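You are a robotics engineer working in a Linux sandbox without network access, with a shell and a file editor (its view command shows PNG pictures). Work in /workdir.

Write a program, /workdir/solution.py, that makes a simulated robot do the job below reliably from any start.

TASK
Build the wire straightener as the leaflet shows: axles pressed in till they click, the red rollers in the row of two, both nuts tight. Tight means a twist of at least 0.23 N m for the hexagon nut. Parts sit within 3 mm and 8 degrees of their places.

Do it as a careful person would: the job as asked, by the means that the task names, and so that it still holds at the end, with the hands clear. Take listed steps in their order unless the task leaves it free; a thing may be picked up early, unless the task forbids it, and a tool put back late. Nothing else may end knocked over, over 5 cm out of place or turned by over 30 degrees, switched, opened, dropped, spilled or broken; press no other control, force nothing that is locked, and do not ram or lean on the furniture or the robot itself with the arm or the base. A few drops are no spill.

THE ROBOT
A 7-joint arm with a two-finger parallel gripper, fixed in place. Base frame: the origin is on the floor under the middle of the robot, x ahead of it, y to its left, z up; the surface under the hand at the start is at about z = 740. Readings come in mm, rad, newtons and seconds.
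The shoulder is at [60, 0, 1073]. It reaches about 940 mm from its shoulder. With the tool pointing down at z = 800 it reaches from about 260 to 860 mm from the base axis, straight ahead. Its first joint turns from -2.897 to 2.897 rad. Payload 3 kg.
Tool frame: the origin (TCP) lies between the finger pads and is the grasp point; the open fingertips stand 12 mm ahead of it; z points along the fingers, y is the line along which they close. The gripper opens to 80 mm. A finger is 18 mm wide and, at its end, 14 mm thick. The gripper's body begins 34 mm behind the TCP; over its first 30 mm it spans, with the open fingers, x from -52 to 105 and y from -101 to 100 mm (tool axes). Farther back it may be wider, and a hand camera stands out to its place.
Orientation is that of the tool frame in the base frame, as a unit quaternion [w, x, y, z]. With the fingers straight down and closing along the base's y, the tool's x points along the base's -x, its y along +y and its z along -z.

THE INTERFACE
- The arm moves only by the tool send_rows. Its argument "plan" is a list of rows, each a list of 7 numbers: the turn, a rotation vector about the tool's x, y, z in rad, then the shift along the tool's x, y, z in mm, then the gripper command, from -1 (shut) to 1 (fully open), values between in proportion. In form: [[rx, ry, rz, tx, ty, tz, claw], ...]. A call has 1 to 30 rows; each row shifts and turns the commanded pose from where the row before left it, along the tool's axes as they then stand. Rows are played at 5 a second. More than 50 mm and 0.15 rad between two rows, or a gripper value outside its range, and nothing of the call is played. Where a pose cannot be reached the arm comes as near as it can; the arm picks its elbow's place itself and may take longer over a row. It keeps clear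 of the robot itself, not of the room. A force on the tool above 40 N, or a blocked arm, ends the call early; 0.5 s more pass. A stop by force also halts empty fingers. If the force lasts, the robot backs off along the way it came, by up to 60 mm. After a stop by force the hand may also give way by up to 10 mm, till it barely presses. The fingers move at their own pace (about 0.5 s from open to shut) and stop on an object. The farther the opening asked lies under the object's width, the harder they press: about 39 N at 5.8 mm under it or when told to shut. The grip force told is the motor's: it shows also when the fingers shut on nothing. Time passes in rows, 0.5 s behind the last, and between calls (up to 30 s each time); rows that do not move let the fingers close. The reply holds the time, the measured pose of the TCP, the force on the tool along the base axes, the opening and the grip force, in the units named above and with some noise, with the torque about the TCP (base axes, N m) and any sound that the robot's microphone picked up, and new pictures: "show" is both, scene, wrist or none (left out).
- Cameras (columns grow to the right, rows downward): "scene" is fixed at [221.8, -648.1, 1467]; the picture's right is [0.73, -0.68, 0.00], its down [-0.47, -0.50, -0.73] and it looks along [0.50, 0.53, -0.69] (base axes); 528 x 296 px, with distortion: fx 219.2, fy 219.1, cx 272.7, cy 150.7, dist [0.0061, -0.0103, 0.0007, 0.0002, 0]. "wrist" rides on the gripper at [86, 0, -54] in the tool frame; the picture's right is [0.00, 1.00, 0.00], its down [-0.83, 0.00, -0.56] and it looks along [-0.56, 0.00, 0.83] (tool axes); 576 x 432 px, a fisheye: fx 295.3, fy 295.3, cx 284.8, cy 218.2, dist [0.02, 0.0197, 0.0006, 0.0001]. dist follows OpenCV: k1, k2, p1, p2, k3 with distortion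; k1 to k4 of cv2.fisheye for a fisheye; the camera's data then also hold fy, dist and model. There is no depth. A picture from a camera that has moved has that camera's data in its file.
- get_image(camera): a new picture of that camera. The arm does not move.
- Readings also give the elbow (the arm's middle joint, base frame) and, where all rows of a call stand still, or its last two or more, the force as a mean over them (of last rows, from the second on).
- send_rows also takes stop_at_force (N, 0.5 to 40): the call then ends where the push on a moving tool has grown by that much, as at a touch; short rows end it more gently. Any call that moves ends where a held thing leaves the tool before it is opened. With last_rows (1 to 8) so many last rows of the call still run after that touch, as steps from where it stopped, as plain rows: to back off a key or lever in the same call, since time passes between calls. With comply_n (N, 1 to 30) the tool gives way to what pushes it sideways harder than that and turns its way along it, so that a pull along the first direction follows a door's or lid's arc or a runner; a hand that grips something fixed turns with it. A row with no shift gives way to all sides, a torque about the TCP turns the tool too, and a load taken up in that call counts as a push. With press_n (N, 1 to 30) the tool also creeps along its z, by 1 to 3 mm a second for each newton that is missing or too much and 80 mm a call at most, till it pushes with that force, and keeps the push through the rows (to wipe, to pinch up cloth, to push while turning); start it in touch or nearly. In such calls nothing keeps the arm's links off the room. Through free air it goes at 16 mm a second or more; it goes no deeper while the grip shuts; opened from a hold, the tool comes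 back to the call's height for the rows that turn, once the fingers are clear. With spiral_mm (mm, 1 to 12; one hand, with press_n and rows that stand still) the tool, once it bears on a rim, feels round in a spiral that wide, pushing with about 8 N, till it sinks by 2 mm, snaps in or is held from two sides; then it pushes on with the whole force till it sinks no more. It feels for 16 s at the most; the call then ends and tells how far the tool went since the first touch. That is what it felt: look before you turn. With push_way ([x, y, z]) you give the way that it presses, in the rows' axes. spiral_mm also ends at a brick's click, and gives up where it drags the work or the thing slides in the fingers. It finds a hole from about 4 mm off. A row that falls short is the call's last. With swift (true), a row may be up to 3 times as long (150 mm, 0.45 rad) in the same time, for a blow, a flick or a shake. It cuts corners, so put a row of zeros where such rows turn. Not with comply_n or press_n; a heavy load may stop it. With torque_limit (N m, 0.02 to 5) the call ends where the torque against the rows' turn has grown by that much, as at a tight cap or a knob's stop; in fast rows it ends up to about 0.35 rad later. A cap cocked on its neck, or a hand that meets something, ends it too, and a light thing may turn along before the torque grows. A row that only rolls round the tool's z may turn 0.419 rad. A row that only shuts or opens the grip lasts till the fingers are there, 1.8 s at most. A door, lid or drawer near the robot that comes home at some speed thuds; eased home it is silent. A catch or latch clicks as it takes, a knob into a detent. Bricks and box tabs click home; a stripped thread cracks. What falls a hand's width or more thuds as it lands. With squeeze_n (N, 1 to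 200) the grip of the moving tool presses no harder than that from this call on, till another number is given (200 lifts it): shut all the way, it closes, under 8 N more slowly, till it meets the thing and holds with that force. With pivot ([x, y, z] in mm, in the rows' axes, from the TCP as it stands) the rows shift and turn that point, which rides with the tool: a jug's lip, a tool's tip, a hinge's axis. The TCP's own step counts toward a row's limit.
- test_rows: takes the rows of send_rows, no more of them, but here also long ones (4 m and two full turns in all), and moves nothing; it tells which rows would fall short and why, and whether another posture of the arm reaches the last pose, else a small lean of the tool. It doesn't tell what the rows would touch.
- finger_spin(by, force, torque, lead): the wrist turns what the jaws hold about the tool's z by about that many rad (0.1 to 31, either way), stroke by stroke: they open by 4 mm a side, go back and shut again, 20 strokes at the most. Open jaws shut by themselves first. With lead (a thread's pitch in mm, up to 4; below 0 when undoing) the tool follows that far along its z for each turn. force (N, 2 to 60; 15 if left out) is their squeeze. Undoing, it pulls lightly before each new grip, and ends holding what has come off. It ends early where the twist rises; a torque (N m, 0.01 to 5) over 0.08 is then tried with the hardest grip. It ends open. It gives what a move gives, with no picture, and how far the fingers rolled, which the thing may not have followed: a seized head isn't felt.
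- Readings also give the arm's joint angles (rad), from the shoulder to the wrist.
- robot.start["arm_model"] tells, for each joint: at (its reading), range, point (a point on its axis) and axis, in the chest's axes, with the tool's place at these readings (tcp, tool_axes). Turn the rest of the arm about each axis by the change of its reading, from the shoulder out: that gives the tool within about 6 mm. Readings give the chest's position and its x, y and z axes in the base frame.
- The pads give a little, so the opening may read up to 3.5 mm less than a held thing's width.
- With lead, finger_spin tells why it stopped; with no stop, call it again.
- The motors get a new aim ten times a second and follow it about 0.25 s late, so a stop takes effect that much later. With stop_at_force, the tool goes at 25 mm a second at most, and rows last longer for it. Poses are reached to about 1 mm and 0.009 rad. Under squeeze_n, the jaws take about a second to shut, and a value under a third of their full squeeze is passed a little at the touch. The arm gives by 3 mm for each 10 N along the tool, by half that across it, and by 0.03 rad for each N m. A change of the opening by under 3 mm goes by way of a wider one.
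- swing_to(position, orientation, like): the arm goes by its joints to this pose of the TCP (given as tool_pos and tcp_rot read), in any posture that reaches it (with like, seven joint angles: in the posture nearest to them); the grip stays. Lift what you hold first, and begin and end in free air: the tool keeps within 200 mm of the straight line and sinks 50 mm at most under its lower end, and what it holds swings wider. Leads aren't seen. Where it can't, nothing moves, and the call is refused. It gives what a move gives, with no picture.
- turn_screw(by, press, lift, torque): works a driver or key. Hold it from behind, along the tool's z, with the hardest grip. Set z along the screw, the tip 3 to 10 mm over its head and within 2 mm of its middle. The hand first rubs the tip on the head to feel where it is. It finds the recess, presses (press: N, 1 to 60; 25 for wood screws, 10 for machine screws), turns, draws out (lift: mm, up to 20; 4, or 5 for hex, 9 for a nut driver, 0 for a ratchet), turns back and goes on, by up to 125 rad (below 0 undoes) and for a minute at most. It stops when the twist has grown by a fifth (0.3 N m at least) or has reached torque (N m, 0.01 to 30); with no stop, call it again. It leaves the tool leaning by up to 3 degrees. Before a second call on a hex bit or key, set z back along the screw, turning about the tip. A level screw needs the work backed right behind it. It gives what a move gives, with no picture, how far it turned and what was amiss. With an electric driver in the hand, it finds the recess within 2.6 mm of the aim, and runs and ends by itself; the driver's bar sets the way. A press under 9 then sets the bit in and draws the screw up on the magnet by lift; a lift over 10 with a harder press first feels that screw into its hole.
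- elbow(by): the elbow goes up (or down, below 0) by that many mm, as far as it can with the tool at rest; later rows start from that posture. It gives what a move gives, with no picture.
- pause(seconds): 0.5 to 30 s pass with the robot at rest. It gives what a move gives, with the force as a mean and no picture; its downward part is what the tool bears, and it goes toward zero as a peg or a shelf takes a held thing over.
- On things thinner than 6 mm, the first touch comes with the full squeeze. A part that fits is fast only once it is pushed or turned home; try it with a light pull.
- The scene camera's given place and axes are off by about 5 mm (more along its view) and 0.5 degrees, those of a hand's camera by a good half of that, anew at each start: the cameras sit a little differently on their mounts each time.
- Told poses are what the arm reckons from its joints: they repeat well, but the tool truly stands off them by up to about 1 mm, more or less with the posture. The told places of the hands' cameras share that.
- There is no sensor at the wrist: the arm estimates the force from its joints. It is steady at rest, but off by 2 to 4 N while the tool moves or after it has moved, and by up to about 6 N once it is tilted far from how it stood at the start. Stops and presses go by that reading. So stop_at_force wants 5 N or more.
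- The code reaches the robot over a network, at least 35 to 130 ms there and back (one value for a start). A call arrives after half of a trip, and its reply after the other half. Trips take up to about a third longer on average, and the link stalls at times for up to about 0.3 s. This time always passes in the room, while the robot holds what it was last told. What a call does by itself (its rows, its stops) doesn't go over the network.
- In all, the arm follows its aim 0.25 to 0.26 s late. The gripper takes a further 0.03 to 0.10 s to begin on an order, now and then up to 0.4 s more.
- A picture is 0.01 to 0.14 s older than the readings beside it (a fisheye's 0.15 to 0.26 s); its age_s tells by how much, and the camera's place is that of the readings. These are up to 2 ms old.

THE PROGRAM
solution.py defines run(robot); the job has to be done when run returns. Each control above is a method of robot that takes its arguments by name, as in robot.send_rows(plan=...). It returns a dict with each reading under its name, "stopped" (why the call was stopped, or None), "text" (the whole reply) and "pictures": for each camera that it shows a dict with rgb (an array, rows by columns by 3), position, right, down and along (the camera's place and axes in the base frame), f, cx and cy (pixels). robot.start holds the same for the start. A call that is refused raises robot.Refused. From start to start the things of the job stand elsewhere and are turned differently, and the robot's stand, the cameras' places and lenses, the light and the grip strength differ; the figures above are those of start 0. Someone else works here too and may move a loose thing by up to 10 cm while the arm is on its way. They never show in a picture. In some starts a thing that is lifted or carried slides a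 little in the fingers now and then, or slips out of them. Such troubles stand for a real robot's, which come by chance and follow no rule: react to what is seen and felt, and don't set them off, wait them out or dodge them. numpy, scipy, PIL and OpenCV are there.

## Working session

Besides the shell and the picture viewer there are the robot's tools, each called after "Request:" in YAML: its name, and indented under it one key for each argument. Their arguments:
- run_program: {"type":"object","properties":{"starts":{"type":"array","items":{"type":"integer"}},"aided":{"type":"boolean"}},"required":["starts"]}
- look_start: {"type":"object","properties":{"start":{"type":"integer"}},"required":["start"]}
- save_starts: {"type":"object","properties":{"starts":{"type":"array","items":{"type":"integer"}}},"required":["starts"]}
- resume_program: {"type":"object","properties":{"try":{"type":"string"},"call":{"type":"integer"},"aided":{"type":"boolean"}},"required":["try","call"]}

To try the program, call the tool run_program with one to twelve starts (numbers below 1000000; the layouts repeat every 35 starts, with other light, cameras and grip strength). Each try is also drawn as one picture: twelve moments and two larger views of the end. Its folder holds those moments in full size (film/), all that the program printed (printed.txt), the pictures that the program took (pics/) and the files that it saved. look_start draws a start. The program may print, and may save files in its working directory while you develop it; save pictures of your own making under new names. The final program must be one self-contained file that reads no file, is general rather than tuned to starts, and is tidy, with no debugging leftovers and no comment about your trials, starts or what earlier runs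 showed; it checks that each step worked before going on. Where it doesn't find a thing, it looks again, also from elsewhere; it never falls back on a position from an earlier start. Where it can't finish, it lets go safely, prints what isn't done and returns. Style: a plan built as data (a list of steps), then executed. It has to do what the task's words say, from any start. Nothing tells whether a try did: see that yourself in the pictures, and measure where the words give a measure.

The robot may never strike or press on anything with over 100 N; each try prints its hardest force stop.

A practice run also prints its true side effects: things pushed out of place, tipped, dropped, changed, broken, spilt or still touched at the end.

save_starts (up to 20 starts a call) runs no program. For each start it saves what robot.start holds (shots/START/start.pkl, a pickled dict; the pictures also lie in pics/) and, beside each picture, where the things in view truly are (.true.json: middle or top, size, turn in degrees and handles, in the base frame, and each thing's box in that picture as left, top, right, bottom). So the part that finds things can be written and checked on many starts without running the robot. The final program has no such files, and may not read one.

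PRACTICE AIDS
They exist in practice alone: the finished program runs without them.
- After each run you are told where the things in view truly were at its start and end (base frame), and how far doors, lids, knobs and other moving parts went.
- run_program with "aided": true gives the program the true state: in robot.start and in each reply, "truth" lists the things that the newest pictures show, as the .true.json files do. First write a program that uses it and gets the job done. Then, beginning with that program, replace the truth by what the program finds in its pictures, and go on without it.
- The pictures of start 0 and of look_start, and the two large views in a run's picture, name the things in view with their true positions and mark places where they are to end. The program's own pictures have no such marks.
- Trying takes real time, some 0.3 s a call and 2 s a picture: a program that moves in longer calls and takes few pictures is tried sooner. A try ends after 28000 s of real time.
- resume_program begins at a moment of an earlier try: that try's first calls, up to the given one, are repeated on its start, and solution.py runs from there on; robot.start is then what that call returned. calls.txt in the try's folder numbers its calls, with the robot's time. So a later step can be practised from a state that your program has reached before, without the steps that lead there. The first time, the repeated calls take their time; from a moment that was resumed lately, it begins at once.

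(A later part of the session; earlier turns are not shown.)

```bash
cd /workdir && cat src/40_scene* src/45_hand*; cat dev/hook.py
```

```text
class Scene:
    """What stands where: the bed with what is fitted, the loose parts, and the things to keep off."""

    def __init__(self):
        self.bed = None
        self.done = []
        self.loose = []
        self.doubted = []
        self.fixtures = np.zeros((0, 3))
        self.room = np.zeros((0, 2))
        self.centre = None
        self.bare = None
        self.rest = None

    def wanted(self, kind):
        return sum(step.kind is kind for step in PLAN[len(self.done):])

    @property
    def spanner(self):
        """The spanner as a list of one part, which is empty while it is not to be seen."""
        return [part for part in self.loose if part.kind is SPANNER]

    def on_rest(self, part):
        return self.rest is not None and apart(part.middle, self.rest) < 12

    def seated(self, step):
        return Part.standing(step.kind, self.bed.shifted(step.seat), step.kind.seat)

    def assembly(self, steps):
        return [self.seated(step) for step in [*(Step(STUD, stud) for stud in STUDS), *steps]]

    def cloud(self, loose, steps=None):
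        """Points on everything that the hand could touch, with these parts loose and these fitted."""
        parts = loose + self.assembly(self.done if steps is None else steps)
        bed = pillars(self.bed.world(grid(BED_SIZE), 0), BED_TOP)
        return np.vstack([self.fixtures, bed, *(part.points for part in parts)])

    def around(self, part, loose, steps=None):
        """The points near a part that stand up from its floor, without its own."""
        cloud = near(self.cloud([other for other in loose if other is not part], steps), part.middle)
        return cloud[cloud[:, 2] > part.floor + 1]

    def shut_in(self, part):
        """Whether the build will have put the part out of the hand's reach when its turn comes."""
        turn = max((k for k, step in enumerate(PLAN) if step.kind is part.kind), default=0)
        return not ranked(grasps(part), self.around(part, [], PLAN[:turn]), least=7)

    @property
    def known(self):
        return self.assembly(self.done) + [part for part in self.loose if not self.in_doubt(part)]

    def in_doubt(self, part):
        return sum(other.kind is part.kind and other.upright == part.upright
                   and apart(other.middle, part.middle) < 10 for other in self.doubted)

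    def missing(self, kind):
        return self.wanted(kind) - sum(part.kind is kind and not self.in_doubt(part) for part in self.loose)

    def follow_bed(self, views, spans=(5, 3, 2)):
        """Corrects the bed's place; False unless the views show it about where it was."""
        views = [view.without(self.assembly(self.done) + self.loose) for view in views]
        bed, support = fit_bed(views, self.bed, HOLES[len(self.done):], spans)
        if support > 0.4:
            self.bed = bed
        return support > 0.4

    def find_bed(self, views):
        if not self.follow_bed(views):
            ground = Map(views, self.bed, 320, 4.0)
            close = np.linalg.norm(ground.places - self.bed[:2], axis=-1) < 140
            bed, _ = ground.slab(ground.share("blue", BED_TOP), BED_SIZE, close)
            self.bed = bed._replace(yaw=self.bed.yaw + wrap(bed.yaw - self.bed.yaw, np.pi))
            self.follow_bed(views, (12, 8, 4, 2))

    def read(self, views):
        """Finds the bed, the loose parts and the things round them in views of the whole bench."""
        earlier, self.loose = self.loose, []
        self.find_bed(views)
        self.centre = self.centre or self.bed
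        ground = Map(views, self.centre, 784)
        bench = ground.bench()
        on_bed = self.bed.covers(BED_SIZE + 8, ground.places)
        area, on_rack = self._note_large_things(views, bench & ~on_bed, ground.places)
        for kind in (RED, SILVER, LINER, SPACER):
            self._note_standing(ground, kind, area)
        self._note_likeliest(views, self._standing_guesses(ground, AXLE, RACK_FLOOR, on_rack), 0.2)
        area = self._note_spanner(views, area & ~on_rack, ground.places)
        self._note_likeliest(views, self._standing_guesses(self._rest_of(views), NUT, TABLE, area), 0.5)
        for kind in (*ROUND, NUT, PLATE):
            if self.missing(kind) > 0 and self.bare is not None:
                floors = [(TABLE, area & self.bare), (BED_TOP, on_bed), (RACK_TOP, on_rack)]
                guesses = [(part, 1 / (1 + 2 * self.in_doubt(part))) for part in earlier if part.kind is kind]
                guesses += self._stray_guesses(views, kind, floors)
                self._note_likeliest(views, guesses, 0.3 if kind is NUT else 0.06)
        self._note_clutter(self._rest_of(views), bench, area)

    def _rest_of(self, views):
        """A map of what the views show beside the known parts."""
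        return Map([view.without(self.known) for view in views], self.centre, 784)

    def _note_large_things(self, views, area, places):
        """Notes the leaflet, the plate and the rack; returns the area left over and that of the rack."""
        rough = Map(views, self.centre, 784, 4.0)
        self.fixtures = np.zeros((0, 3))
        leaflet, score = rough.leaflet(azimuth(self.bed), area[::2, ::2])
        if score > 0.5:
            sheet = np.dstack(np.mgrid[0:160:8, -220:221:10]).reshape(-1, 2)
            self.fixtures = pillars(leaflet.world(sheet, 0), TABLE + 12 + np.minimum(1.8 * sheet[:, 0], 258))
            area = area & ~leaflet.shifted([200, 0]).covers([404, 430], places)
        plate, score = rough.slab(rough.share("steel", TABLE + 6), PLATE_SIZE, area[::2, ::2])
        if score > 0.5 and self.wanted(PLATE):
            self.loose.append(Part.standing(PLATE, plate, TABLE))
            area = area & ~plate.covers(PLATE_SIZE + 10, places)
        rack, score = rough.slab(rough.share("rack", RACK_TOP), RACK_SIZE, area[::2, ::2])
        if score < 0.3:
            return area, np.zeros_like(area)
        self.fixtures = np.vstack([self.fixtures, pillars(rack.world(grid(RACK_SIZE), 0), RACK_TOP)])
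        return area, rack.covers(RACK_SIZE + 12, places)

    def _note_spanner(self, views, area, places):
        """Notes the spanner and its rest, on which it lies at first; returns the area left over."""
        rough = Map([view.without(self.known) for view in views], self.centre, 784, 4.0)
        fits = [Fit(None, 0.0)]
        for floor in (REST_TOP, TABLE)[:1 + (self.rest is not None)]:
            place, score = rough.slab(rough.share("steel", floor + 4), (SPANNER_SIZE[0], 20), area[::2, ::2], 12)
            fits += [locate(views, Part.standing(SPANNER, place, floor), [])] * (score > 0.25)
        spanner, support = best_of(fits)
        if support > 0.45:
            self.loose.append(spanner)
            self.rest = self.rest or spanner.place
        if self.rest is None:
            return area
        self.fixtures = np.vstack([self.fixtures, self.rest.world(grid(REST_SIZE), REST_TOP)])
        return area & ~self.rest.covers(REST_SIZE + 12, places)

    def _free(self, ground, area, doubted_too=False):
        """The area less the places of the loose parts."""
        taken = np.zeros(area.shape, np.uint8)
        for part in self.loose:
            if doubted_too or not self.in_doubt(part):
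                cells = ((part.points[:, :2] - ground.corner) / ground.pitch).round().astype(np.int32)
                cv2.fillConvexPoly(taken, cv2.convexHull(cells), 1)
        return area & (cv2.dilate(taken, ground.disc(16)) == 0)

    def _standing_guesses(self, ground, kind, floor, area):
        score = ground.likeness(kind, floor) * self._free(ground, area)
        return [(Part.standing(kind, place, floor), score)
                for place, score in ground.peaks(score, 2 * kind.radius + 4, 0.25)[:8]]

    def _stray_guesses(self, views, kind, floors):
        """Parts that may have fallen onto these floors, upright or on their side, with their scores."""
        ground, guesses = self._rest_of(views), []
        for floor, area in floors:
            if kind.marks:
                guesses += self._standing_guesses(ground, kind, floor, area)[:4]
            area = self._free(ground, area)
            for _ in range(2 * (kind in ROUND)):
                part, score = ground.fallen(kind, floor, area)
                guesses += [(part, 3 * score)] * (score > 0.2)
                area &= ~part.place.covers([2 * kind.height, 2 * kind.radius + 20], ground.places)
        return guesses

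    def _note_standing(self, ground, kind, area):
        for part, score in self._standing_guesses(ground, kind, TABLE, area):
            if score > 0.5 and self.missing(kind) > 0:
                self.loose.append(part)

    def _note_likeliest(self, views, guesses, least):
        """Notes the missing parts from the guesses that edges bear out best."""
        fits = []
        for part, score in sorted(guesses, key=lambda guess: -guess[1]):
            if score > least and sum(fit.support > score for fit in fits) < self.missing(part.kind):
                found, support = locate(views, part, self.known)
                fits.append(Fit(found, score * support ** 2))
        for part, worth in sorted(fits, key=lambda fit: -fit.support):
            new = all(apart(part.middle, other.middle) > 11 for other in self.loose)
            if worth > least and new and self.missing(part.kind) > 0:
                self.loose.append(part)

    def _note_clutter(self, ground, bench, area):
        """Cartons count as high, all else that is not bare bench as low."""
        sparse = np.zeros_like(area)
        sparse[::4, ::4] = True
        lids = (ground.share("carton", TABLE + 85) > 0.5) & (np.linalg.norm(ground.places, axis=-1) > 500)
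        lids = cv2.morphologyEx(lids.astype(np.uint8), cv2.MORPH_OPEN, ground.disc(44))
        high = (cv2.dilate(lids, ground.disc(16)) > 0) & (ground.share("bench", TABLE) < 0.5)
        inner = cv2.erode(self._free(ground, area, doubted_too=True).astype(np.uint8), ground.disc(10)) > 0
        low = (ground.share("foreign", TABLE) > 0.65) & inner & ~high
        self.fixtures = np.vstack([self.fixtures, pillars(ground.cells(high & sparse), TABLE + 95),
                                   pillars(ground.cells(low)[::4], TABLE + 35)])
        if self.bare is None:
            self.bare = cv2.dilate((low | high).astype(np.uint8), ground.disc(14)) == 0
        self.room = ground.cells((cv2.erode(bench.astype(np.uint8), ground.disc(140)) > 0) & sparse)
# Planning grasps

LEANS = np.linspace(-0.6, 0.6, 13)
UPPER_ARM, FOREARM, WRIST_RADIUS = 326.6, 392.8, 60.0
Option = namedtuple("Option", "cost pose opening hold", defaults=[None])


def hand_boxes(opening):
    """The hand as boxes that run back along the tool: x from, x to, |y| from, |y| to, z of the front."""
    pad = opening / 2
    return np.array([[-9.3, 9.3, pad, pad + 15, 12], [-10.5, 10.5, pad, pad + 20, -6],
                     [-11, 11, pad, pad + 27, -22], [-23, 23, 0, 102, -35], [-33, 33, 0, 102, -60],
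                     [-53, 0, 0, 18, -47], [75, 115, 0, 16, -50], [0, 115, 0, 25, -85],
                     [-55, 55, 0, 95, -112], [-75, 75, 0, 100, -200]])


def wrist(pose):
    """Points along the axis of the arm's wrist, which stands off the tool's axis towards the base."""
    along = pose.R[:, 2]
    back = pose.p - 207 * along
    inwards = heading(azimuth(SHOULDER - back))
    inwards = inwards - along * (inwards @ along)
    inwards /= np.linalg.norm(inwards)
    return back + 88 * inwards + np.outer([-60, 0, 60], np.cross(along, inwards))


def clearance(pose, opening, cloud):
    """The least gap between the hand and the points."""
    x, y, z = ((cloud - pose.p) @ pose.R).T
    boxes = hand_boxes(opening)[:, :, None]
    dx = np.maximum(np.maximum(boxes[:, 0] - x, x - boxes[:, 1]), 0)
    dy = np.maximum(np.maximum(boxes[:, 2] - np.abs(y), np.abs(y) - boxes[:, 3]), 0)
    dz = np.maximum(z - boxes[:, 4], 0)
    return min(np.sqrt((dx ** 2 + dy ** 2 + dz ** 2).min(initial=1e4)),
               cdist(cloud, wrist(pose)).min(initial=1e3) - WRIST_RADIUS)


def lowest(pose):
    """The height of the hand's lowest corner; all but the fingers get a margin."""
    boxes = hand_boxes(0)
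    heights = boxes[:, :2] * pose.R[2, 0] + boxes[:, 4:] * pose.R[2, 2]
    heights[3:] -= 3
    return pose.p[2] + heights.min()


def near(cloud, place, reach=330):
    return cloud[np.linalg.norm(cloud[:, :2] - np.array(place[:2]), axis=1) < reach]


def wrist_bend(pose):
    """The angle of the arm's sixth joint, from the triangle of upper arm and forearm."""
    line = wrist(pose)[1] - SHOULDER
    span = np.linalg.norm(line)
    corner = np.arccos(min((FOREARM ** 2 + span ** 2 - UPPER_ARM ** 2) / (2 * FOREARM * span), 1))
    return 1.36 - corner + np.arcsin(line[2] / span) - np.arcsin(pose.R[:, 2] @ heading(azimuth(line)))


def strain(pose):
    """How awkward the pose is for the arm: stretched, cramped or twisted."""
    back = pose.p - 210 * pose.R[:, 2]
    reach = apart(back, SHOULDER)
    twist = pose.yaw - azimuth(back - SHOULDER)
    if not (255 < reach < 810 and -2.5 < twist < 4.0):
        return np.inf
    if wrist(pose)[:, 2].min() < TABLE + WRIST_RADIUS + 20 or wrist_bend(pose) < -0.5:
        return np.inf
    stretched = max(reach - 780 + 35 * abs(pose.lean), 0) + max(305 - reach, 0)
    return 0.6 * stretched + 1.5 * abs(twist) + 12 * max(-1.7 - twist, twist - 3.2, 0)


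def ranked(options, cloud, least=2.5):
    """The handiest options that keep clear of the points, the best first."""
    options = [option._replace(cost=option.cost + strain(option.pose)) for option in options]
    options = sorted((option for option in options if np.isfinite(option.cost)), key=lambda option: option.cost)
    gaps = ((option, clearance(option.pose, option.opening, cloud)) for option in options)
    clear = (option._replace(cost=option.cost + 120 / min(gap, 18)) for option, gap in gaps if gap > least)
    return sorted(islice(clear, 40), key=lambda option: option.cost)


def yaws_round(place, offset=0.0, period=np.pi / 12):
    """The tool's yaws, a period apart, over the wrist's whole range at that place."""
    first = azimuth(place) - 3.0
    return np.arange(first + (offset - first) % period, first + 7.5, period)


class Hold:
    """A part in the fingers, in the tool's frame."""

    def __init__(self, part, p, R):
        self.kind = part.kind
        self.part = Part(part.kind, (part.foot - p) @ R, R.T @ part.R)
        lengthwise = self.kind is PLATE and abs(self.part.R[1, 0]) > 0.7
        self.width = HANDLE_SIZE[0] if lengthwise else 2.0 * self.kind.radius
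        self.slant = float(np.arctan2(self.part.axis[0], -self.part.axis[2]))

    def at(self, p, R):
        """The part as it is with the tool at that place."""
        return Part(self.kind, p + R @ self.part.foot, R @ self.part.R)

    def pose(self, foot, yaw):
        """The tool's pose that stands the part upright on that point."""
        pose = Pose(foot, yaw, self.slant)
        return pose.shifted(-pose.R @ self.part.foot)

    def yaw_for(self, yaw):
        """The tool's yaw that gives the part this one."""
        pose = self.pose(np.zeros(3), 0.0)
        return yaw - self.at(pose.p, pose.R).place.yaw

    def resting(self, spot, yaw):
        """The tool's pose that sets the part on the bench: upright if it can, else on its side or its head."""
        quarters = 0 if self.stands else 1 if abs(self.slant) < 2.7 else 2
        lean = self.slant - np.sign(self.slant) * quarters * (np.pi / 2 + self.kind.flange / self.kind.height)
        pose = Pose(np.zeros(3), yaw, lean)
        part = self.at(pose.p, pose.R)
        return pose.shifted(at_height(spot - part.middle[:2], TABLE - min(part.floor, lowest(pose))))

    @property
    def straight(self):
        return abs(self.slant) < (0.15 if self.kind in ROUND else 0.08)

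    @property
    def stands(self):
        return abs(self.slant) < 1.1 and lowest(self.pose(np.zeros(3), 0.0)) > -0.5

    @property
    def overlap(self):
        """The length over which the pads bear on a round part."""
        x, _, z = self.part.world(np.arange(1, self.kind.height - 1)[:, None] * UP).T
        return np.count_nonzero((np.abs(x) < 9) & (z > -9) & (z < 12))


def grasps(part):
    """The options for taking a part; those cost more after which it has to be taken anew.

    A nut or a fallen part may be taken a little askew, as it turns to the closing fingers.
    """
    kind, place, floor = part.kind, part.place, part.floor
    askew = (0, 0.25, -0.25) if kind is NUT or not part.upright else [0]
    if part.inverted:
        period = np.pi / 12
        ways = product([part], [place.yaw], [(kind.height - kind.grip, 0)], (-0.85, -1.0))
    elif part.upright:
        period = {PLATE: np.pi / 2, SPANNER: np.pi, NUT: np.pi / 3}.get(kind, np.pi / 12)
        depths = [(kind.grip, 0), (4, 12)] if kind in ROUND else [(kind.grip, 0)]
        ways = product([part], [place.yaw], depths, [0.0] if kind in FLAT else LEANS)
    else:
        period = 2 * np.pi
        shares = [(0.28, 0), (0.2, 4), (0.1, 15), (0.5, 0)] + [(0.72, 10)] * (kind.flange > 0)
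        ways = product([part] if kind.flange else [part, part.reversed()], [place.yaw, place.yaw + np.pi],
                       [(share * kind.height, cost) for share, cost in shares], np.arange(-0.5, 1.06, 0.125))
    for held, yaw, (depth, cost), lean in ways:
        pose = Pose(held.foot + held.axis * (kind.height - depth), yaw, lean)
        pose = pose.shifted(max(floor + 0.8 - lowest(pose), 0) * UP)
        hold = Hold(held, pose.p, pose.R)
        if kind in ROUND and (hold.overlap < 9 or clearance(pose, hold.width + 18, held.points) < 2):
            continue
        if part.upright:
            cost += 100 * abs(lean) + 20 * (not hold.straight)
        else:
            cost += 30 * abs(lean) + 100 * (not hold.stands) + 80 * (held is not part)
        for square in yaws_round(place, yaw, period):
            hold = Hold(held, pose.p, pose._replace(yaw=square).R) if kind in FLAT else hold
            for turn in askew:
                yield Option(cost + 80 * abs(turn), pose._replace(yaw=square + turn), hold.width + 18, hold)
            if kind in ROUND:
                yield Option(cost + 25, pose._replace(yaw=square), hold.width + 8, hold)


def touches(part, way):
    """The options for setting the shut fingertips on top of a fallen part, to roll or drag it that way."""
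    for share, behind, lean in product((0.5, 0.3, 0.7, 0.1, 0.9), (5, 0), LEANS[::2]):
        top = part.foot + part.axis * share * part.kind.height + part.kind.radius * UP - behind * way
        for yaw in yaws_round(top, azimuth(way), np.pi / 6):
            pose = Pose(top, yaw, lean)
            tip = pose.R @ [-9 * np.sign(round(lean, 3)), 0, 12]
            yield Option(60 * abs(lean) + 20 * abs(share - 0.5) - behind, pose.shifted(-tip), 0)


# ---- dev hook
import sys as _sys, pickle as _pk, time as _time
_L = open('log.txt', 'w'); _LOOKS = []; _N = [0]; _PRE = []; _TRUTH = {}
def _log(*a):
    print(*a, file=_L, flush=True)
def _f(x):
    if isinstance(x, Pose): return f'Pose({np.round(x.p,1).tolist()},{x.yaw:.2f},{x.lean:.2f})'
    if isinstance(x, Frame): return f'({x.x:.1f},{x.y:.1f},{np.degrees(x.yaw):.1f})'
    if isinstance(x, Part): return f'{x.kind.name}@{_f(x.place)}' + (f'z{x.floor:.0f}' if abs(x.floor-742) > 3 else '') + ('' if x.axis[2] > 0.999 else f'ax{x.axis[2]:.3f}')
    if isinstance(x, Kind): return x.name
    if isinstance(x, View): return f'V{getattr(x,"n",0)}'
    if isinstance(x, Hold): return f'Hold({x.kind.name},{_f(x.part.foot)},{x.slant:.3f})'
    if isinstance(x, (list, tuple)): return '[' + ' '.join(map(_f, x[:22])) + ']'
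    if isinstance(x, np.ndarray): return str(np.round(x, 2).tolist()) if x.size < 12 else 'arr'
    if isinstance(x, float): return f'{x:.2f}'
    if callable(x) or isinstance(x, (Builder, Scene, Map, Arm)): return ''
    return str(x)[:60]
class _Spy:
    def __init__(s, r): s._r = r; s.start = r.start; s.Refused = r.Refused
    def __getattr__(s, name):
        def call(**k):
            _N[0] += 1
            for h in _PRE: h(name, k)
            r = getattr(s._r, name)(**k)
            if r.get('truth') and k.get('show'): _TRUTH[_N[0]] = r['truth']
            who = []; f = _sys._getframe(1)
            while f and len(who) < 3:
                if f.f_code.co_name not in ('w', 'move', 'rest', 'go', '_send', '<genexpr>', '_look', '<listcomp>'): who.append(f.f_code.co_name)
                f = f.f_back
            s.who = '<'.join(who)
            if name == 'test_rows':
                if 'would fall short' in r: _log(f'  #{_N[0]} test', r['text'][:110])
                return r
            t = [l for l in r['text'].split('\n') if not l.startswith(('joint', 'elbow', 'chest', 'tcp_rot', 'stops so', 'time_s', 'tool_pos', 'wrist_force', 'moment', 'opening', 'finger_force', 'picture', 'mean force'))]
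            o = {a: b for a, b in k.items() if a not in ('plan', 'show', 'push_way')}
            _log(f'  #{_N[0]} t{r.get("time_s")} {s.who} n{len(k.get("plan",[]))} {o or ""} p{_f(np.array(r["tool_pos"]))} F{_f(np.array(r["wrist_force"]))} Mz{r["moment"][2]} o{r["opening"]} g{r["finger_force"]}', ' ; '.join(t)[:260])
            if 'crack' in r['text']: print('CRACK', _N[0])
            return r
        return call
def _spy(owner, name, after=None):
    get = (lambda: owner[name]) if isinstance(owner, dict) else (lambda: getattr(owner, name))
    old = get()
    def w(*a, **k):
        t = _time.process_time()
        r = old(*a, **k)
        t = _time.process_time() - t
        _log(name, _f(a), '->', _f(r), after(*a) if after else '', f'cpu{t:.1f}' if t > 1 else '')
        return r
    if isinstance(owner, dict): owner[name] = w
    else: setattr(owner, name, w)
_old_look = Arm.look
def _pp(q): return (q.kind.name, q.foot.copy(), q.R.copy())
def _look(self, *a):
    v = _old_look(self, *a); v.n = _N[0]
    b = _B[0]
    _LOOKS.append(dict(n=v.n, who=self.robot.who, p=v.tool_p, R=v.tool_R, opening=v.opening, mount=self.mount, bed=b.scene.bed and tuple(b.scene.bed), done=len(b.scene.done), truth=_TRUTH.pop(v.n, None),
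                       held=self.hold and _pp(self.held), parts=[_pp(q) for q in b.scene.loose], doubted=[_pp(q) for q in b.scene.doubted], fixtures=b.scene.fixtures if 'survey' not in self.robot.who else None))
    _pk.dump(_LOOKS, open('looks.pkl', 'wb'))
    return v
Arm.look = _look
_B = [None]
_old_init = Builder.__init__
def _init(self, robot): _B[0] = self; _old_init(self, _Spy(robot))
Builder.__init__ = _init
for _n in ('fit_standing', 'calibrate', 'fit_held', 'fit_lying', 'fit_bed'):
    if _n in globals(): _spy(globals(), _n)
for _n in ('plan_grasp', 'plan_clearing', 'plan_parking', 'plan_shifting', 'shift', 'line_up', 'spot_bed', 'park', 'carry_out', 'press_home', 'lower'):
    if hasattr(Builder, _n): _spy(Builder, _n)
_spy(Builder, 'pick', lambda s, *a: _f(s.arm.hold))
_spy(Scene, 'read', lambda s, *a: _f(s.loose) + _f(s.bed))
_spy(Map, 'peaks'); _spy(Map, 'match')
_old_sb = Setback.__init__
def _sb(self, *a): _log('SETBACK', *a); print('#', _N[0], end=' '); _old_sb(self, *a)
Setback.__init__ = _sb
```

```bash
cd /workdir && ls; ls tries | tail -20; cat tmp/lg.py; cat tmp/ed.py
```

```text
dev
mk.sh
old
pics
runs
shots
solution.py
src
start0
tmp
import sys,re
# lg.py run from to [filter]
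run=sys.argv[1];a=int(sys.argv[2]);b=int(sys.argv[3]);pat=sys.argv[4] if len(sys.argv)>4 else None
n=0
for l in open(f'/workdir/runs/{run}/log.txt'):
    m=re.match(r'\s+#(\d+)',l)
    if m: n=int(m[1])
    if not a<=n<=b: continue
    if pat:
        if not re.search(pat,l): continue
    elif re.search(r'survey|^peaks|^match|look<_look|travel<|rise<(?!.*stopped)',l): continue
    l=re.sub(r'<\w+<\w+','',l); l=l.replace("the commanded pose now lies on the row's line, as far along as the tool got",'').replace('; the commanded pose is now the measured one','').replace('stop_at_force','saf')
    l=re.sub(r"(plan_grasp|plan_clearing|plan_rolling) .* -> ",r"\1 ",l); l=re.sub(r"^read .*?(\S+ \S*@\S*ax0).*",r"read \1",l)
    print(l.strip()[:210])
def sub(f,a,b):
    f='/workdir/src/'+f; s=open(f).read(); assert s.count(a)==1,(f,a,s.count(a)); open(f,'w').write(s.replace(a,b))
def cut(f,a,b,new):
    f='/workdir/src/'+f; s=open(f).read(); i=s.index(a); j=s.index(b,i) if b else len(s); open(f,'w').write(s[:i]+new+s[j:])ls: cannot access 'tries': No such file or directory
```

```bash
cd /workdir && ls runs | tail -20; ls runs/030*17* ; grep -n "screw_down\|tighten\|take_anew" runs/030*_17*/log.txt | head -5
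```

```text
027_start62
027_start63
027_start64
027_start65
027_start66
027_start67
027_start68
027_start69
028_start13
029_start13
030_start15
030_start16
030_start17
030_start18
030_start19
030_start20
030_start21
030_start22
030_start46
031_start15
calls.txt
film
film.png
log.txt
looks.pkl
pics
printed.txt
solution.pygrep: runs/030*_17*/log.txt: No such file or directory
```

```bash
cd /workdir && n=$(grep -n "line_up.*nut" runs/030_start17/log.txt | head -1 | cut -d: -f1); sed -n "$((n-22)),$((n+75))p" runs/030_start17/log.txt | sed 's/<[a-z_]*<[a-z_]*//; s/stop_at_force/saf/' | cut -c1-190
```

```text
carry_out [ [top plate [0.0, 0.0]]] -> None  
  #469 test would fall short: row 10 (row 10: joint 3, 7 at its end (1 is at the shoulder); short by 43.0 mm and 0.035 rad
plan_grasp [ [nut@(631.0,282.3,46.9) nut@(611.1,187.9,4.8)]] -> [nut@(631.0,282.3,46.9) [39.15 Pose([631.0, 282.3, 752.8],3.16,0.00) 35.00 Hold(nut,[0.0, 0.0, 12.8],-0.000)]]  
  #471 t763.9 rise n3  p[457.4, 311.4, 915.5] F[-0.3, 2.4, -0.6] Mz0.31 o71.8 g0.0 
  #472 t768.4 travel n20  p[630.0, 331.9, 926.4] F[-0.5, 0.9, -1.5] Mz0.1 o71.8 g0.1 
  #473 t769.2 look n1  p[629.9, 332.0, 926.5] F[-0.5, 0.7, -1.6] Mz0.13 o71.8 g0.1 
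  #474 t770.2 inspect n2  p[630.9, 282.1, 897.0] F[1.1, 2.2, -1.5] Mz0.06 o71.8 g0.1 
  #475 t771.0 look n1  p[630.9, 282.2, 897.1] F[0.8, 2.0, -2.3] Mz0.04 o71.8 g0.1 
fit_standing [[V475 V473] nut@(631.0,282.3,46.9)] -> [nut@(630.5,282.2,48.4) 0.94]  
  #476 test would fall short: row 4 (row 4: joint 3, 7 at its end (1 is at the shoulder); short by 85.0 mm and 0.017 rad; 
plan_grasp [ [nut@(630.5,282.2,48.4)]] -> [nut@(630.5,282.2,48.4) [41.89 Pose([630.5, 282.2, 752.8],3.19,0.00) 35.00 Hold(nut,[0.0, 0.0, 12.8],-0.000)]]  
  #478 t772.6 grip n1  p[630.9, 282.2, 897.1] F[0.8, 1.8, -2.2] Mz0.03 o35.0 g0.0 
  #479 t774.5 approach n7  p[630.1, 281.2, 772.6] F[-1.0, 1.1, 0.2] Mz0.16 o35.0 g0.2 
  #480 t775.9 pick n3 {'saf': 9} p[629.8, 282.4, 752.6] F[-3.1, -0.3, 3.1] Mz0.21 o35.0 g0.0 
  #481 t776.9 grip n1  p[630.6, 280.7, 752.6] F[-0.7, -0.5, 1.4] Mz0.16 o16.3 g42.4 
pick [ nut@(630.5,282.2,48.4) [39.15 Pose([631.0, 282.3, 752.8],3.16,0.00) 35.00 Hold(nut,[0.0, 0.0, 12.8],-0.000)]] -> True Hold(nut,[-0.06, 0.0, 12.6],-0.000) 
  #483 t778.9 rise n7  p[629.9, 282.1, 893.5] F[-0.5, -0.2, -0.2] Mz0.03 o16.3 g42.4 
  #484 t783.1 travel n18  p[368.7, 403.5, 894.0] F[-0.4, 1.4, 0.6] Mz0.11 o16.3 g42.4 
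  #485 t783.9 look n1  p[368.8, 403.5, 894.1] F[-0.8, 1.4, 0.7] Mz0.11 o16.3 g42.1 
fit_bed [[V485] (458.5,311.9,314.8) [] [5 3 2]] -> [(458.0,312.2,315.0) 0.83]  
  #486 t784.7 line_up n1  p[367.8, 403.5, 894.1] F[-0.2, 2.0, 0.1] Mz0.16 o16.3 g42.6 
  #487 t785.4 line_up n1  p[367.4, 402.9, 876.6] F[-0.1, 0.4, 0.2] Mz0.2 o16.3 g42.0 
line_up [ [nut [-128.0, 0.0]]] -> Pose([367.4, 402.6, 853.6],1.05,-0.00)  
  #488 t786.5 lower n3 {'saf': 8} p[367.0, 403.4, 872.5] F[-0.3, -0.4, -0.2] Mz0.25 o16.3 g41.4 stopped in row 3: the force on the tool changed by as much as was asked; the commanded pose no
  #489 t798.0 press n6 {'press_n': 8, 'spiral_mm': 5} p[363.5, 407.9, 872.7] F[-0.1, -0.4, 1.6] Mz0.15 o16.3 g42.0 the tool went since the first touch: [-3.8, 4.7, 0.4] ; stopped in row 6: t
lower [ Pose([367.4, 402.6, 865.1],1.05,-0.00)] -> False  
  #491 t798.8 rise n1  p[363.3, 407.6, 894.2] F[-0.6, -1.5, 0.1] Mz0.06 o16.3 g42.4 
  #492 t799.8 travel n2  p[367.4, 403.0, 894.3] F[-0.5, -1.6, -0.2] Mz0.11 o16.3 g41.4 
  #493 t800.5 look n1  p[367.4, 403.0, 894.3] F[-0.3, -1.8, -0.3] Mz0.11 o16.3 g42.4 
fit_bed [[V493] (458.0,312.2,315.0) [] [5 3 2]] -> [(457.9,312.5,315.1) 0.76]  
  #494 t801.4 line_up n1  p[367.3, 403.0, 894.3] F[-0.2, -1.7, -0.4] Mz0.1 o16.3 g42.1 
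  #495 t802.1 line_up n1  p[368.1, 402.5, 877.3] F[-1.1, 0.8, -0.5] Mz0.17 o16.3 g42.0 
line_up [ [nut [-128.0, 0.0]]] -> Pose([367.3, 402.9, 853.6],1.05,-0.00)  
  #496 t803.2 lower n3 {'saf': 8} p[367.6, 402.7, 872.2] F[-1.2, -0.2, 0.6] Mz0.19 o16.3 g41.9 stopped in row 3: the force on the tool changed by as much as was asked; the commanded pose now
  #497 t817.7 press n6 {'press_n': 8, 'spiral_mm': 5} p[371.5, 408.2, 862.3] F[0.9, 1.7, -1.5] Mz0.14 o16.3 g41.6 the tool went since the first touch: [3.7, 5.6, -10.0] ; stopped in row 6: i
  #498 t818.5 lower n1 {'saf': 8} p[371.5, 408.2, 862.3] F[0.5, 1.4, -1.2] Mz0.17 o16.3 g41.3 
lower [ Pose([367.3, 402.9, 865.1],1.05,-0.00)] -> True  
  #504 t819.7 grip n1  p[371.5, 408.2, 862.4] F[0.4, 1.6, -1.3] Mz0.18 o40.3 g0.0 
  #505 t821.9 roll n8  p[370.7, 408.6, 862.2] F[-0.6, 0.2, -0.7] Mz0.08 o40.3 g0.1 
  #506 t822.8 grip n1  p[371.5, 408.2, 862.2] F[0.7, 0.2, -0.4] Mz0.04 o16.3 g42.3 
  #507 t823.6 take_anew n1  p[371.5, 408.2, 862.2] F[0.1, 1.0, -2.9] Mz0.06 o16.3 g42.2 
  #508 t826.5 roll n12  p[365.7, 405.9, 862.0] F[-18.7, -10.8, 0.0] Mz-0.01 o16.3 g42.1 
  #509 t827.5 roll n2  p[367.0, 407.5, 861.8] F[-12.6, -6.0, -2.3] Mz0.11 o16.3 g41.9 
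  #510 t829.3 grip n1  p[367.0, 407.6, 861.8] F[0.1, 1.6, -0.3] Mz0.16 o40.3 g0.1 
  #511 t832.6 roll n14  p[371.8, 408.4, 863.9] F[-1.5, 0.6, -0.7] Mz0.07 o40.3 g0.1 
  #512 t833.6 grip n1  p[371.8, 408.5, 864.0] F[-2.0, 0.9, -0.4] Mz0.09 o16.0 g41.7 
  #513 t834.4 take_anew n1  p[371.8, 408.5, 864.0] F[-2.3, 0.2, 2.0] Mz0.1 o16.0 g42.5 
  #514 t837.4 roll n12  p[365.8, 406.0, 862.6] F[-19.3, -6.7, 4.7] Mz-0.03 o16.0 g41.7 
  #515 t838.3 roll n2  p[366.9, 407.7, 862.4] F[-15.6, -3.8, 3.0] Mz0.08 o16.0 g42.5 
  #516 t839.5 grip n1  p[366.9, 407.6, 862.4] F[-1.2, 1.8, 0.1] Mz0.11 o39.9 g0.1 
  #517 t842.9 roll n14  p[371.7, 408.3, 862.5] F[-0.6, -0.8, 0.5] Mz0.23 o39.9 g0.1 
  #518 t843.8 grip n1  p[371.6, 408.1, 862.4] F[-0.3, -1.2, 0.7] Mz0.22 o16.0 g41.8 
  #519 t844.6 take_anew n1  p[371.7, 408.2, 862.3] F[-11.2, -6.4, 5.7] Mz0.21 o16.0 g42.5 
  #520 t846.6 roll n12  p[370.7, 400.1, 861.6] F[0.2, -0.1, 1.7] Mz0.08 o16.0 g42.2 stopped in row 8: the force on the tool passed its limit at 40 N (the readings are from after the stop); t
  #521 t847.6 roll n2  p[368.2, 400.2, 861.6] F[-9.0, -2.8, 3.0] Mz0.18 o16.0 g42.1 
  #522 t849.0 grip n1  p[368.1, 400.2, 861.6] F[0.1, 0.4, 0.8] Mz0.11 o39.9 g0.0 
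  #523 t851.1 roll n8  p[371.0, 400.4, 861.3] F[0.0, 0.8, -1.4] Mz0.07 o39.9 g0.1 
  #524 t852.1 grip n1  p[368.5, 402.8, 861.8] F[-5.7, 5.6, -1.2] Mz0.15 o16.0 g42.1 
  #525 t852.8 take_anew n1  p[368.7, 403.2, 861.7] F[-12.0, -16.7, 9.6] Mz0.11 o16.0 g42.2 
  #526 t855.8 roll n12  p[370.5, 404.2, 860.4] F[-9.6, -14.6, 6.1] Mz0.18 o16.0 g41.5 
  #527 t856.8 roll n2  p[370.1, 403.8, 860.3] F[-10.8, -14.6, 6.4] Mz0.23 o16.0 g41.7 
  #528 t858.6 grip n1  p[370.0, 403.7, 860.4] F[-0.6, 0.1, 0.3] Mz0.3 o39.9 g0.0 
  #529 t861.9 roll n14  p[372.4, 408.3, 859.9] F[-0.8, -0.4, -0.3] Mz0.23 o39.9 g0.0 
  #530 t862.9 grip n1  p[371.9, 408.7, 859.6] F[-1.9, 1.4, 0.5] Mz0.17 o16.3 g42.4 
  #531 t863.6 take_anew n1  p[371.9, 408.7, 859.6] F[-1.0, 0.5, 2.6] Mz0.14 o16.3 g41.3 
  #532 t866.7 roll n12  p[366.0, 406.9, 858.1] F[-18.8, -8.9, 3.7] Mz0.18 o16.3 g42.0 
  #533 t867.7 roll n2  p[367.4, 408.4, 857.9] F[-12.5, -1.0, 1.2] Mz0.11 o16.3 g41.8 
  #534 t869.5 grip n1  p[367.4, 408.4, 857.9] F[-0.8, 0.8, -0.4] Mz0.18 o40.3 g0.1 
  #535 t872.8 roll n14  p[371.8, 408.7, 858.3] F[-1.4, 1.3, 0.9] Mz0.0 o40.3 g0.1 
  #536 t873.8 grip n1  p[371.8, 408.6, 858.6] F[-0.8, 2.4, 2.0] Mz0.06 o16.3 g42.0 
  #537 t874.5 take_anew n1  p[371.8, 408.7, 858.5] F[1.5, 2.6, 4.3] Mz0.11 o16.0 g42.0 
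  #538 t877.5 roll n12  p[365.9, 406.9, 857.7] F[-10.9, -5.5, 0.5] Mz-0.08 o16.0 g42.1 
  #539 t878.5 roll n2  p[367.5, 408.6, 857.6] F[-10.4, -1.5, 2.6] Mz0.18 o16.0 g41.5 
  #540 t879.8 grip n1  p[367.5, 408.5, 857.6] F[0.1, 0.1, 0.2] Mz0.24 o39.9 g0.1 
  #541 t883.2 roll n14  p[370.2, 408.3, 857.7] F[-0.6, 0.0, -1.5] Mz0.01 o39.9 g0.1 
  #542 t884.2 grip n1  p[371.1, 407.6, 857.5] F[0.4, 0.4, -0.7] Mz0.03 o16.0 g42.1 
  #543 t884.9 take_anew n1  p[371.2, 407.6, 857.5] F[-11.5, -5.3, 4.3] Mz0.02 o16.0 g42.0 
  #544 t887.9 roll n12  p[369.6, 405.0, 856.5] F[-17.7, -12.8, 6.0] Mz0.11 o16.0 g42.5 
  #545 t888.8 roll n2  p[369.6, 404.9, 856.3] F[-16.1, -14.3, 4.8] Mz0.32 o16.0 g42.3 
  #546 t890.2 grip n1  p[370.1, 404.9, 856.2] F[0.5, -0.2, -0.1] Mz0.31 o39.9 g0.0 
  #547 t893.6 roll n14  p[375.2, 409.2, 856.4] F[-0.8, 0.2, -0.4] Mz0.16 o39.9 g0.1 
  #548 t894.9 grip n1  p[372.9, 410.5, 856.3] F[-6.1, 3.0, 0.3] Mz0.16 o16.0 g42.0 
  #549 t895.8 take_anew n1  p[372.9, 410.5, 856.3] F[-7.0, -0.2, 3.7] Mz0.24 o16.0 g42.0 
  #550 t897.8 roll n12  p[370.4, 400.7, 856.1] F[-2.1, 6.1, -0.2] Mz-0.06 o16.0 g41.9 stopped in row 8: the force on the tool passed its limit at 40 N (the readings are from after the stop);
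  #551 t898.8 roll n2  p[368.3, 400.7, 856.0] F[-8.1, 2.7, 4.1] Mz0.21 o16.0 g41.5 
  #552 t900.1 grip n1  p[368.2, 400.6, 855.9] F[-0.8, 1.6, 0.4] Mz0.12 o39.9 g0.0 
  #553 t902.3 roll n8  p[371.7, 399.5, 855.8] F[-2.5, -0.4, -2.0] Mz0.19 o39.9 g0.0 
  #554 t903.2 grip n1  p[368.2, 402.7, 856.0] F[-9.1, 6.2, 1.3] Mz0.03 o16.0 g41.9 
  #555 t904.0 take_anew n1  p[368.4, 403.0, 855.9] F[-16.6, -14.1, 12.5] Mz-0.01 o16.0 g42.0 
  #556 t907.0 roll n12  p[380.4, 398.4, 855.4] F[15.5, -19.9, 4.1] Mz0.3 o13.3 g41.8 
  #557 t908.0 roll n2  p[381.9, 392.1, 855.7] F[2.3, -2.4, -0.3] Mz0.22 o0.0 g32.5 stopped in row 2: the force on the tool passed its limit at 47 N (the readings are from after the stop); th
  #558 t909.0 grip n1  p[380.6, 393.7, 855.5] F[0.2, -0.2, 0.0] Mz0.14 o39.9 g0.0 
  #559 t911.1 roll n13  p[371.7, 410.0, 857.8] F[-1.7, 3.7, -2.3] Mz0.06 o40.7 g0.0 stopped in row 8: the force on the tool passed its limit at 45 N (the readings are from after the stop); t
  #560 t912.1 grip n1  p[372.5, 409.7, 857.8] F[-1.1, 0.2, -0.6] Mz0.17 o0.0 g26.1 
  #561 t912.8 take_anew n1  p[372.0, 407.1, 854.0] F[-1.2, 0.1, 0.6] Mz0.21 o0.0 g25.9 
  #562 t916.0 roll n12  p[372.1, 408.2, 853.5] F[-0.9, 0.3, -0.8] Mz0.24 o0.0 g26.1 out of reach, approached as far as the arm can: row 10 (row 10: joint 7 at its end (1 is at the shoulder);
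  #563 t917.0 roll n2  p[372.2, 407.8, 854.4] F[-1.9, 0.3, 0.4] Mz0.12 o0.0 g25.6 out of reach, approached as far as the arm can: row 1 (row 1: joint 7 at its end (1 is at the shoulder); sho
  #564 t917.9 grip n1  p[372.2, 407.8, 854.4] F[-0.9, 0.8, 0.1] Mz0.13 o39.9 g0.0 
```

```bash
cd /workdir && grep -H "passed its limit" runs/030_start*/log.txt | grep -v start17 | grep -v start15 | sed 's/runs.030_start//; s/.log.txt//; s/(the readings.*//' | cut -c1-230; for s in 18 19 20 21 22 46; do echo $s $(grep -c take_anew runs/030_start$s/log.txt); done; grep "roll<screw\|take_anew\|tighten" runs/030_start19/log.txt | head -110 | tail -72| sed 's/<[a-z_]*<[a-z_]*//; s/stop_at_force/saf/' | cut -c1-130
```

```text
18:  #414 t636.4 grip<pick<carry_out n1  p[550.1, -468.4, 752.9] F[-3.5, 0.2, 5.5] Mz-0.04 o20.2 g0.1 stopped in row 1: the force on the tool passed its limit at 40 N 
18:  #560 t864.4 grip<pick<carry_out n1  p[550.2, -467.8, 752.9] F[-0.1, -0.2, 1.1] Mz-0.14 o19.4 g0.4 stopped in row 1: the force on the tool passed its limit at 40 N 
20:  #466 t745.1 pick<carry_out<attempt n3 {'stop_at_force': 9} p[602.0, 161.2, 752.6] F[-0.3, 0.1, -1.1] Mz-0.08 o35.0 g0.1 stopped in row 3: the force on the tool passed its limit at 40 N 
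21:  #533 t880.8 grip<pick<carry_out n1  p[730.9, 178.1, 752.0] F[-0.7, 0.8, 1.8] Mz0.12 o23.5 g0.0 stopped in row 1: the force on the tool passed its limit at 40 N 
21:  #795 t1279.6 grip<release<tighten n1  p[496.8, 372.0, 852.9] F[-1.3, 1.3, 0.7] Mz0.12 o29.6 g0.0 stopped in row 1: the force on the tool passed its limit at 40 N 
21:  #807 t1303.7 grip<release<tighten n1  p[496.6, 371.6, 852.9] F[-1.8, 0.5, 1.0] Mz0.0 o25.2 g0.3 stopped in row 1: the force on the tool passed its limit at 40 N 
46:  #619 t983.4 press<tighten<screw_down n6 {'press_n': 25} p[398.1, 397.5, 853.4] F[-0.4, 0.5, -0.2] Mz0.23 o16.8 g29.0 stopped in row 3: the force on the tool passed its limit at 40 N 
18 80
19 88
20 84
21 88
22 80
46 84
  #481 t813.7 grip n1  p[543.0, 127.8, 856.6] F[0.0, 1.3, 0.1] Mz-0.1 o16.2 g30.9 
  #482 t814.5 take_anew n1  p[543.0, 127.8, 856.6] F[-0.6, 0.8, 3.1] Mz-0.11 o16.2 g30.6 
  #483 t817.5 roll n12  p[543.5, 127.4, 855.8] F[0.9, 2.0, 0.8] Mz-0.04 o16.2 g30.6 
  #484 t818.6 roll n2  p[543.4, 127.4, 855.7] F[1.2, -0.1, 1.0] Mz-0.03 o16.2 g30.6 
  #485 t819.7 grip n1  p[543.4, 127.4, 855.7] F[0.8, 0.6, 0.7] Mz-0.05 o40.2 g0.0 
  #486 t823.1 roll n14  p[543.1, 127.2, 855.6] F[0.0, 0.1, 0.7] Mz-0.09 o40.2 g0.1 
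  #487 t824.1 grip n1  p[543.0, 127.6, 855.6] F[1.0, 0.0, 0.6] Mz-0.1 o16.2 g30.7 
  #488 t824.9 take_anew n1  p[543.0, 127.6, 855.6] F[0.3, -0.8, 3.3] Mz-0.12 o16.2 g30.7 
  #489 t828.1 roll n12  p[543.4, 128.0, 854.7] F[0.2, 0.2, 3.4] Mz-0.04 o18.0 g31.4 
  #490 t829.2 roll n2  p[543.4, 127.6, 854.7] F[1.0, -0.2, 3.7] Mz-0.12 o17.7 g31.3 
  #491 t830.2 grip n1  p[543.0, 127.5, 853.8] F[1.8, -0.5, 0.7] Mz-0.04 o39.6 g0.1 
  #492 t833.6 roll n14  p[542.9, 128.0, 854.9] F[-0.3, -0.4, 0.9] Mz-0.06 o39.6 g0.1 
  #493 t834.6 grip n1  p[542.7, 127.6, 853.6] F[0.6, -0.1, 0.5] Mz-0.15 o18.0 g31.4 
  #494 t835.5 take_anew n1  p[542.7, 127.6, 853.6] F[-0.1, 0.8, 0.5] Mz-0.12 o18.0 g30.9 
  #495 t838.5 roll n12  p[543.5, 127.4, 853.7] F[1.1, 1.4, 3.0] Mz-0.05 o18.3 g31.4 
  #496 t839.5 roll n2  p[543.3, 127.2, 853.5] F[3.1, -0.3, 0.2] Mz-0.04 o18.0 g30.8 
  #497 t840.5 grip n1  p[543.1, 127.5, 853.4] F[-0.2, 0.5, -0.2] Mz-0.12 o39.9 g0.1 
  #498 t843.9 roll n14  p[542.7, 127.5, 852.6] F[0.2, 0.1, 0.0] Mz0.01 o39.9 g0.1 
  #499 t845.0 grip n1  p[542.7, 127.5, 853.0] F[-0.4, 1.3, 0.2] Mz-0.06 o18.0 g30.8 
  #500 t845.8 take_anew n1  p[542.7, 127.5, 853.0] F[0.2, 0.6, 0.3] Mz-0.08 o18.0 g31.1 
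  #501 t846.8 roll n1  p[542.7, 127.6, 853.0] F[-1.1, 0.7, 0.7] Mz-0.06 o17.4 g30.9 
  #502 t847.7 roll n1  p[542.7, 127.6, 853.0] F[0.1, -0.4, -0.1] Mz-0.28 o17.1 g30.8 
  #503 t848.6 roll n1  p[542.8, 127.6, 853.0] F[0.6, 0.4, 0.5] Mz-0.35 o16.5 g30.2 
  #504 t849.5 roll n1  p[542.8, 127.7, 853.0] F[1.1, -1.4, 0.0] Mz0.29 o16.5 g30.8 
  #505 t850.3 roll n1  p[542.8, 127.7, 853.0] F[-0.5, 0.0, -0.3] Mz0.19 o17.1 g31.4 
  #506 t851.1 roll n1  p[542.8, 127.7, 853.0] F[-0.3, 1.3, 0.8] Mz0.21 o17.4 g30.6 
  #507 t851.9 roll n1  p[542.7, 127.8, 853.0] F[1.6, 0.4, 0.1] Mz0.19 o17.7 g30.8 
  #508 t852.7 roll n1  p[542.7, 127.8, 853.0] F[0.7, 0.9, 1.0] Mz0.16 o18.3 g31.2 
  #509 t853.5 roll n1  p[542.7, 127.9, 853.0] F[-0.3, 1.3, 1.1] Mz0.1 o18.6 g30.9 
  #510 t854.4 roll n1  p[542.7, 127.9, 853.0] F[1.8, 1.7, 0.1] Mz0.09 o18.6 g30.8 
  #511 t855.2 roll n1  p[542.7, 128.0, 853.0] F[0.4, 0.5, 1.0] Mz0.04 o18.6 g31.1 
  #512 t856.0 roll n1  p[542.7, 128.1, 853.2] F[0.3, 1.1, 0.9] Mz-0.02 o18.6 g31.6 
  #513 t856.8 roll n1  p[543.1, 127.8, 853.2] F[0.6, -0.4, 0.6] Mz0.02 o18.6 g31.0 
  #514 t857.6 roll n1  p[543.1, 127.8, 853.2] F[-1.2, -0.4, 1.7] Mz-0.2 o18.3 g31.3 
  #515 t858.5 roll n1  p[542.9, 128.0, 853.2] F[-1.1, 0.6, 0.9] Mz-0.24 o18.0 g31.3 
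  #516 t859.5 grip n1  p[543.0, 128.0, 853.2] F[-0.3, 0.8, 1.1] Mz-0.14 o30.0 g0.1 
  #517 t861.5 tighten n7  p[542.9, 127.9, 853.3] F[0.4, 0.4, -1.0] Mz-0.08 o30.0 g0.1 
  #518 t862.5 grip n1  p[543.0, 127.6, 853.3] F[-0.7, 0.7, 0.0] Mz-0.21 o16.8 g31.3 
  #519 t864.4 press n6 {'press_n': 25} p[543.4, 127.8, 852.6] F[-9.3, -1.7, 24.4] Mz-0.08 o16.8 g31.2 
  #520 t870.2 roll n26 {'press_n': 25} p[543.8, 127.8, 852.6] F[-5.0, -1.4, 24.7] Mz0.45 o16.5 g30.9 
  #521 t872.0 press n6 {'press_n': 2} p[543.8, 127.8, 852.7] F[4.5, 0.9, 2.8] Mz0.26 o16.5 g30.9 
  #522 t873.1 grip n1  p[543.5, 128.1, 852.6] F[0.2, -0.8, 3.8] Mz-0.08 o30.6 g0.2 
  #523 t874.1 tighten n2  p[541.5, 127.5, 852.9] F[0.8, 0.2, 0.9] Mz-0.06 o30.6 g0.3 
  #524 t875.1 grip n1  p[541.4, 127.7, 852.9] F[1.8, 0.0, 1.4] Mz-0.18 o17.7 g30.7 
  #525 t876.9 press n6 {'press_n': 25} p[541.5, 127.8, 852.7] F[-7.4, -0.7, 23.2] Mz-0.21 o17.7 g30.9 
  #526 t882.7 roll n26 {'press_n': 25} p[542.9, 127.9, 852.5] F[-4.7, -2.5, 24.4] Mz0.41 o16.5 g30.9 
  #527 t884.6 press n6 {'press_n': 2} p[542.9, 127.9, 852.5] F[3.8, 0.4, 1.5] Mz0.28 o16.5 g31.1 
  #528 t885.9 grip n1  p[542.4, 127.4, 852.5] F[0.8, -0.1, 3.3] Mz-0.09 o29.4 g0.0 
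  #529 t887.1 tighten n3  p[542.1, 127.0, 852.8] F[0.1, 0.4, 1.3] Mz-0.18 o29.7 g0.0 
  #530 t888.1 grip n1  p[542.2, 127.7, 852.9] F[0.2, 3.1, 1.7] Mz-0.22 o17.7 g30.4 
  #531 t890.0 press n6 {'press_n': 25} p[542.3, 127.7, 852.5] F[-9.2, 2.0, 24.6] Mz-0.43 o17.7 g30.7 
  #532 t895.8 roll n26 {'press_n': 25} p[544.9, 127.2, 852.8] F[-1.0, 1.2, 25.3] Mz0.34 o17.1 g31.0 
  #533 t897.6 press n6 {'press_n': 2} p[544.9, 127.3, 852.9] F[7.6, 0.5, 2.3] Mz0.12 o17.1 g31.2 
  #534 t899.0 grip n1  p[544.9, 127.3, 852.9] F[-0.1, -0.2, 1.5] Mz-0.15 o30.0 g0.0 
  #535 t900.3 tighten n3  p[539.9, 126.9, 852.6] F[-0.1, 1.2, 3.6] Mz-0.06 o30.0 g0.2 
  #536 t901.3 grip n1  p[539.7, 128.0, 852.9] F[1.3, 3.6, 3.7] Mz-0.16 o17.4 g30.3 
  #537 t903.1 press n6 {'press_n': 25} p[539.9, 128.0, 852.6] F[-6.4, 0.9, 25.5] Mz-0.2 o17.4 g30.8 
  #538 t908.9 roll n26 {'press_n': 25} p[541.0, 128.5, 852.5] F[-2.1, 0.6, 25.0] Mz0.48 o16.8 g31.1 
  #539 t910.7 press n6 {'press_n': 2} p[541.0, 128.5, 852.5] F[3.4, 3.5, 2.0] Mz0.18 o16.8 g30.8 
  #540 t912.2 grip n1  p[540.8, 128.5, 852.5] F[0.1, 1.1, 0.8] Mz-0.11 o39.9 g0.1 
  #594 t970.6 grip n1  p[549.1, -129.2, 862.8] F[0.6, 1.1, 1.5] Mz-0.04 o40.5 g0.2 
  #595 t972.8 roll n8  p[547.9, -129.8, 863.1] F[-0.6, 0.7, 1.7] Mz-0.07 o40.5 g0.0 
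  #596 t974.0 grip n1  p[548.3, -128.4, 863.1] F[1.1, 3.5, 0.7] Mz-0.08 o16.5 g31.4 
  #597 t974.9 take_anew n1  p[548.3, -128.4, 863.1] F[0.4, 2.6, -1.3] Mz-0.05 o16.5 g31.3 
  #598 t977.5 roll n10  p[549.1, -128.4, 862.5] F[5.1, 2.4, -5.8] Mz-0.04 o16.5 g31.2 
  #599 t978.5 roll n2  p[549.0, -128.5, 862.4] F[1.6, 0.4, -4.0] Mz-0.11 o16.5 g30.6 
  #600 t979.9 grip n1  p[549.1, -128.6, 862.5] F[0.5, -0.1, 0.1] Mz-0.13 o40.5 g0.1 
  #601 t982.8 roll n11  p[548.1, -128.5, 864.7] F[0.5, 0.2, 1.4] Mz-0.11 o40.5 g0.0 
  #602 t983.8 grip n1  p[548.6, -128.3, 864.3] F[0.6, 2.0, 0.9] Mz-0.02 o16.2 g31.3 
  #603 t984.6 take_anew n1  p[548.6, -128.3, 864.3] F[-0.6, 3.3, 0.7] Mz-0.05 o16.2 g30.6 
  #604 t987.2 roll n10  p[549.1, -128.4, 863.2] F[-0.3, 2.6, 0.1] Mz-0.08 o16.2 g31.0 
  #605 t988.2 roll n2  p[549.1, -128.4, 863.2] F[-1.0, 4.4, 1.1] Mz0.0 o16.2 g31.1 
```

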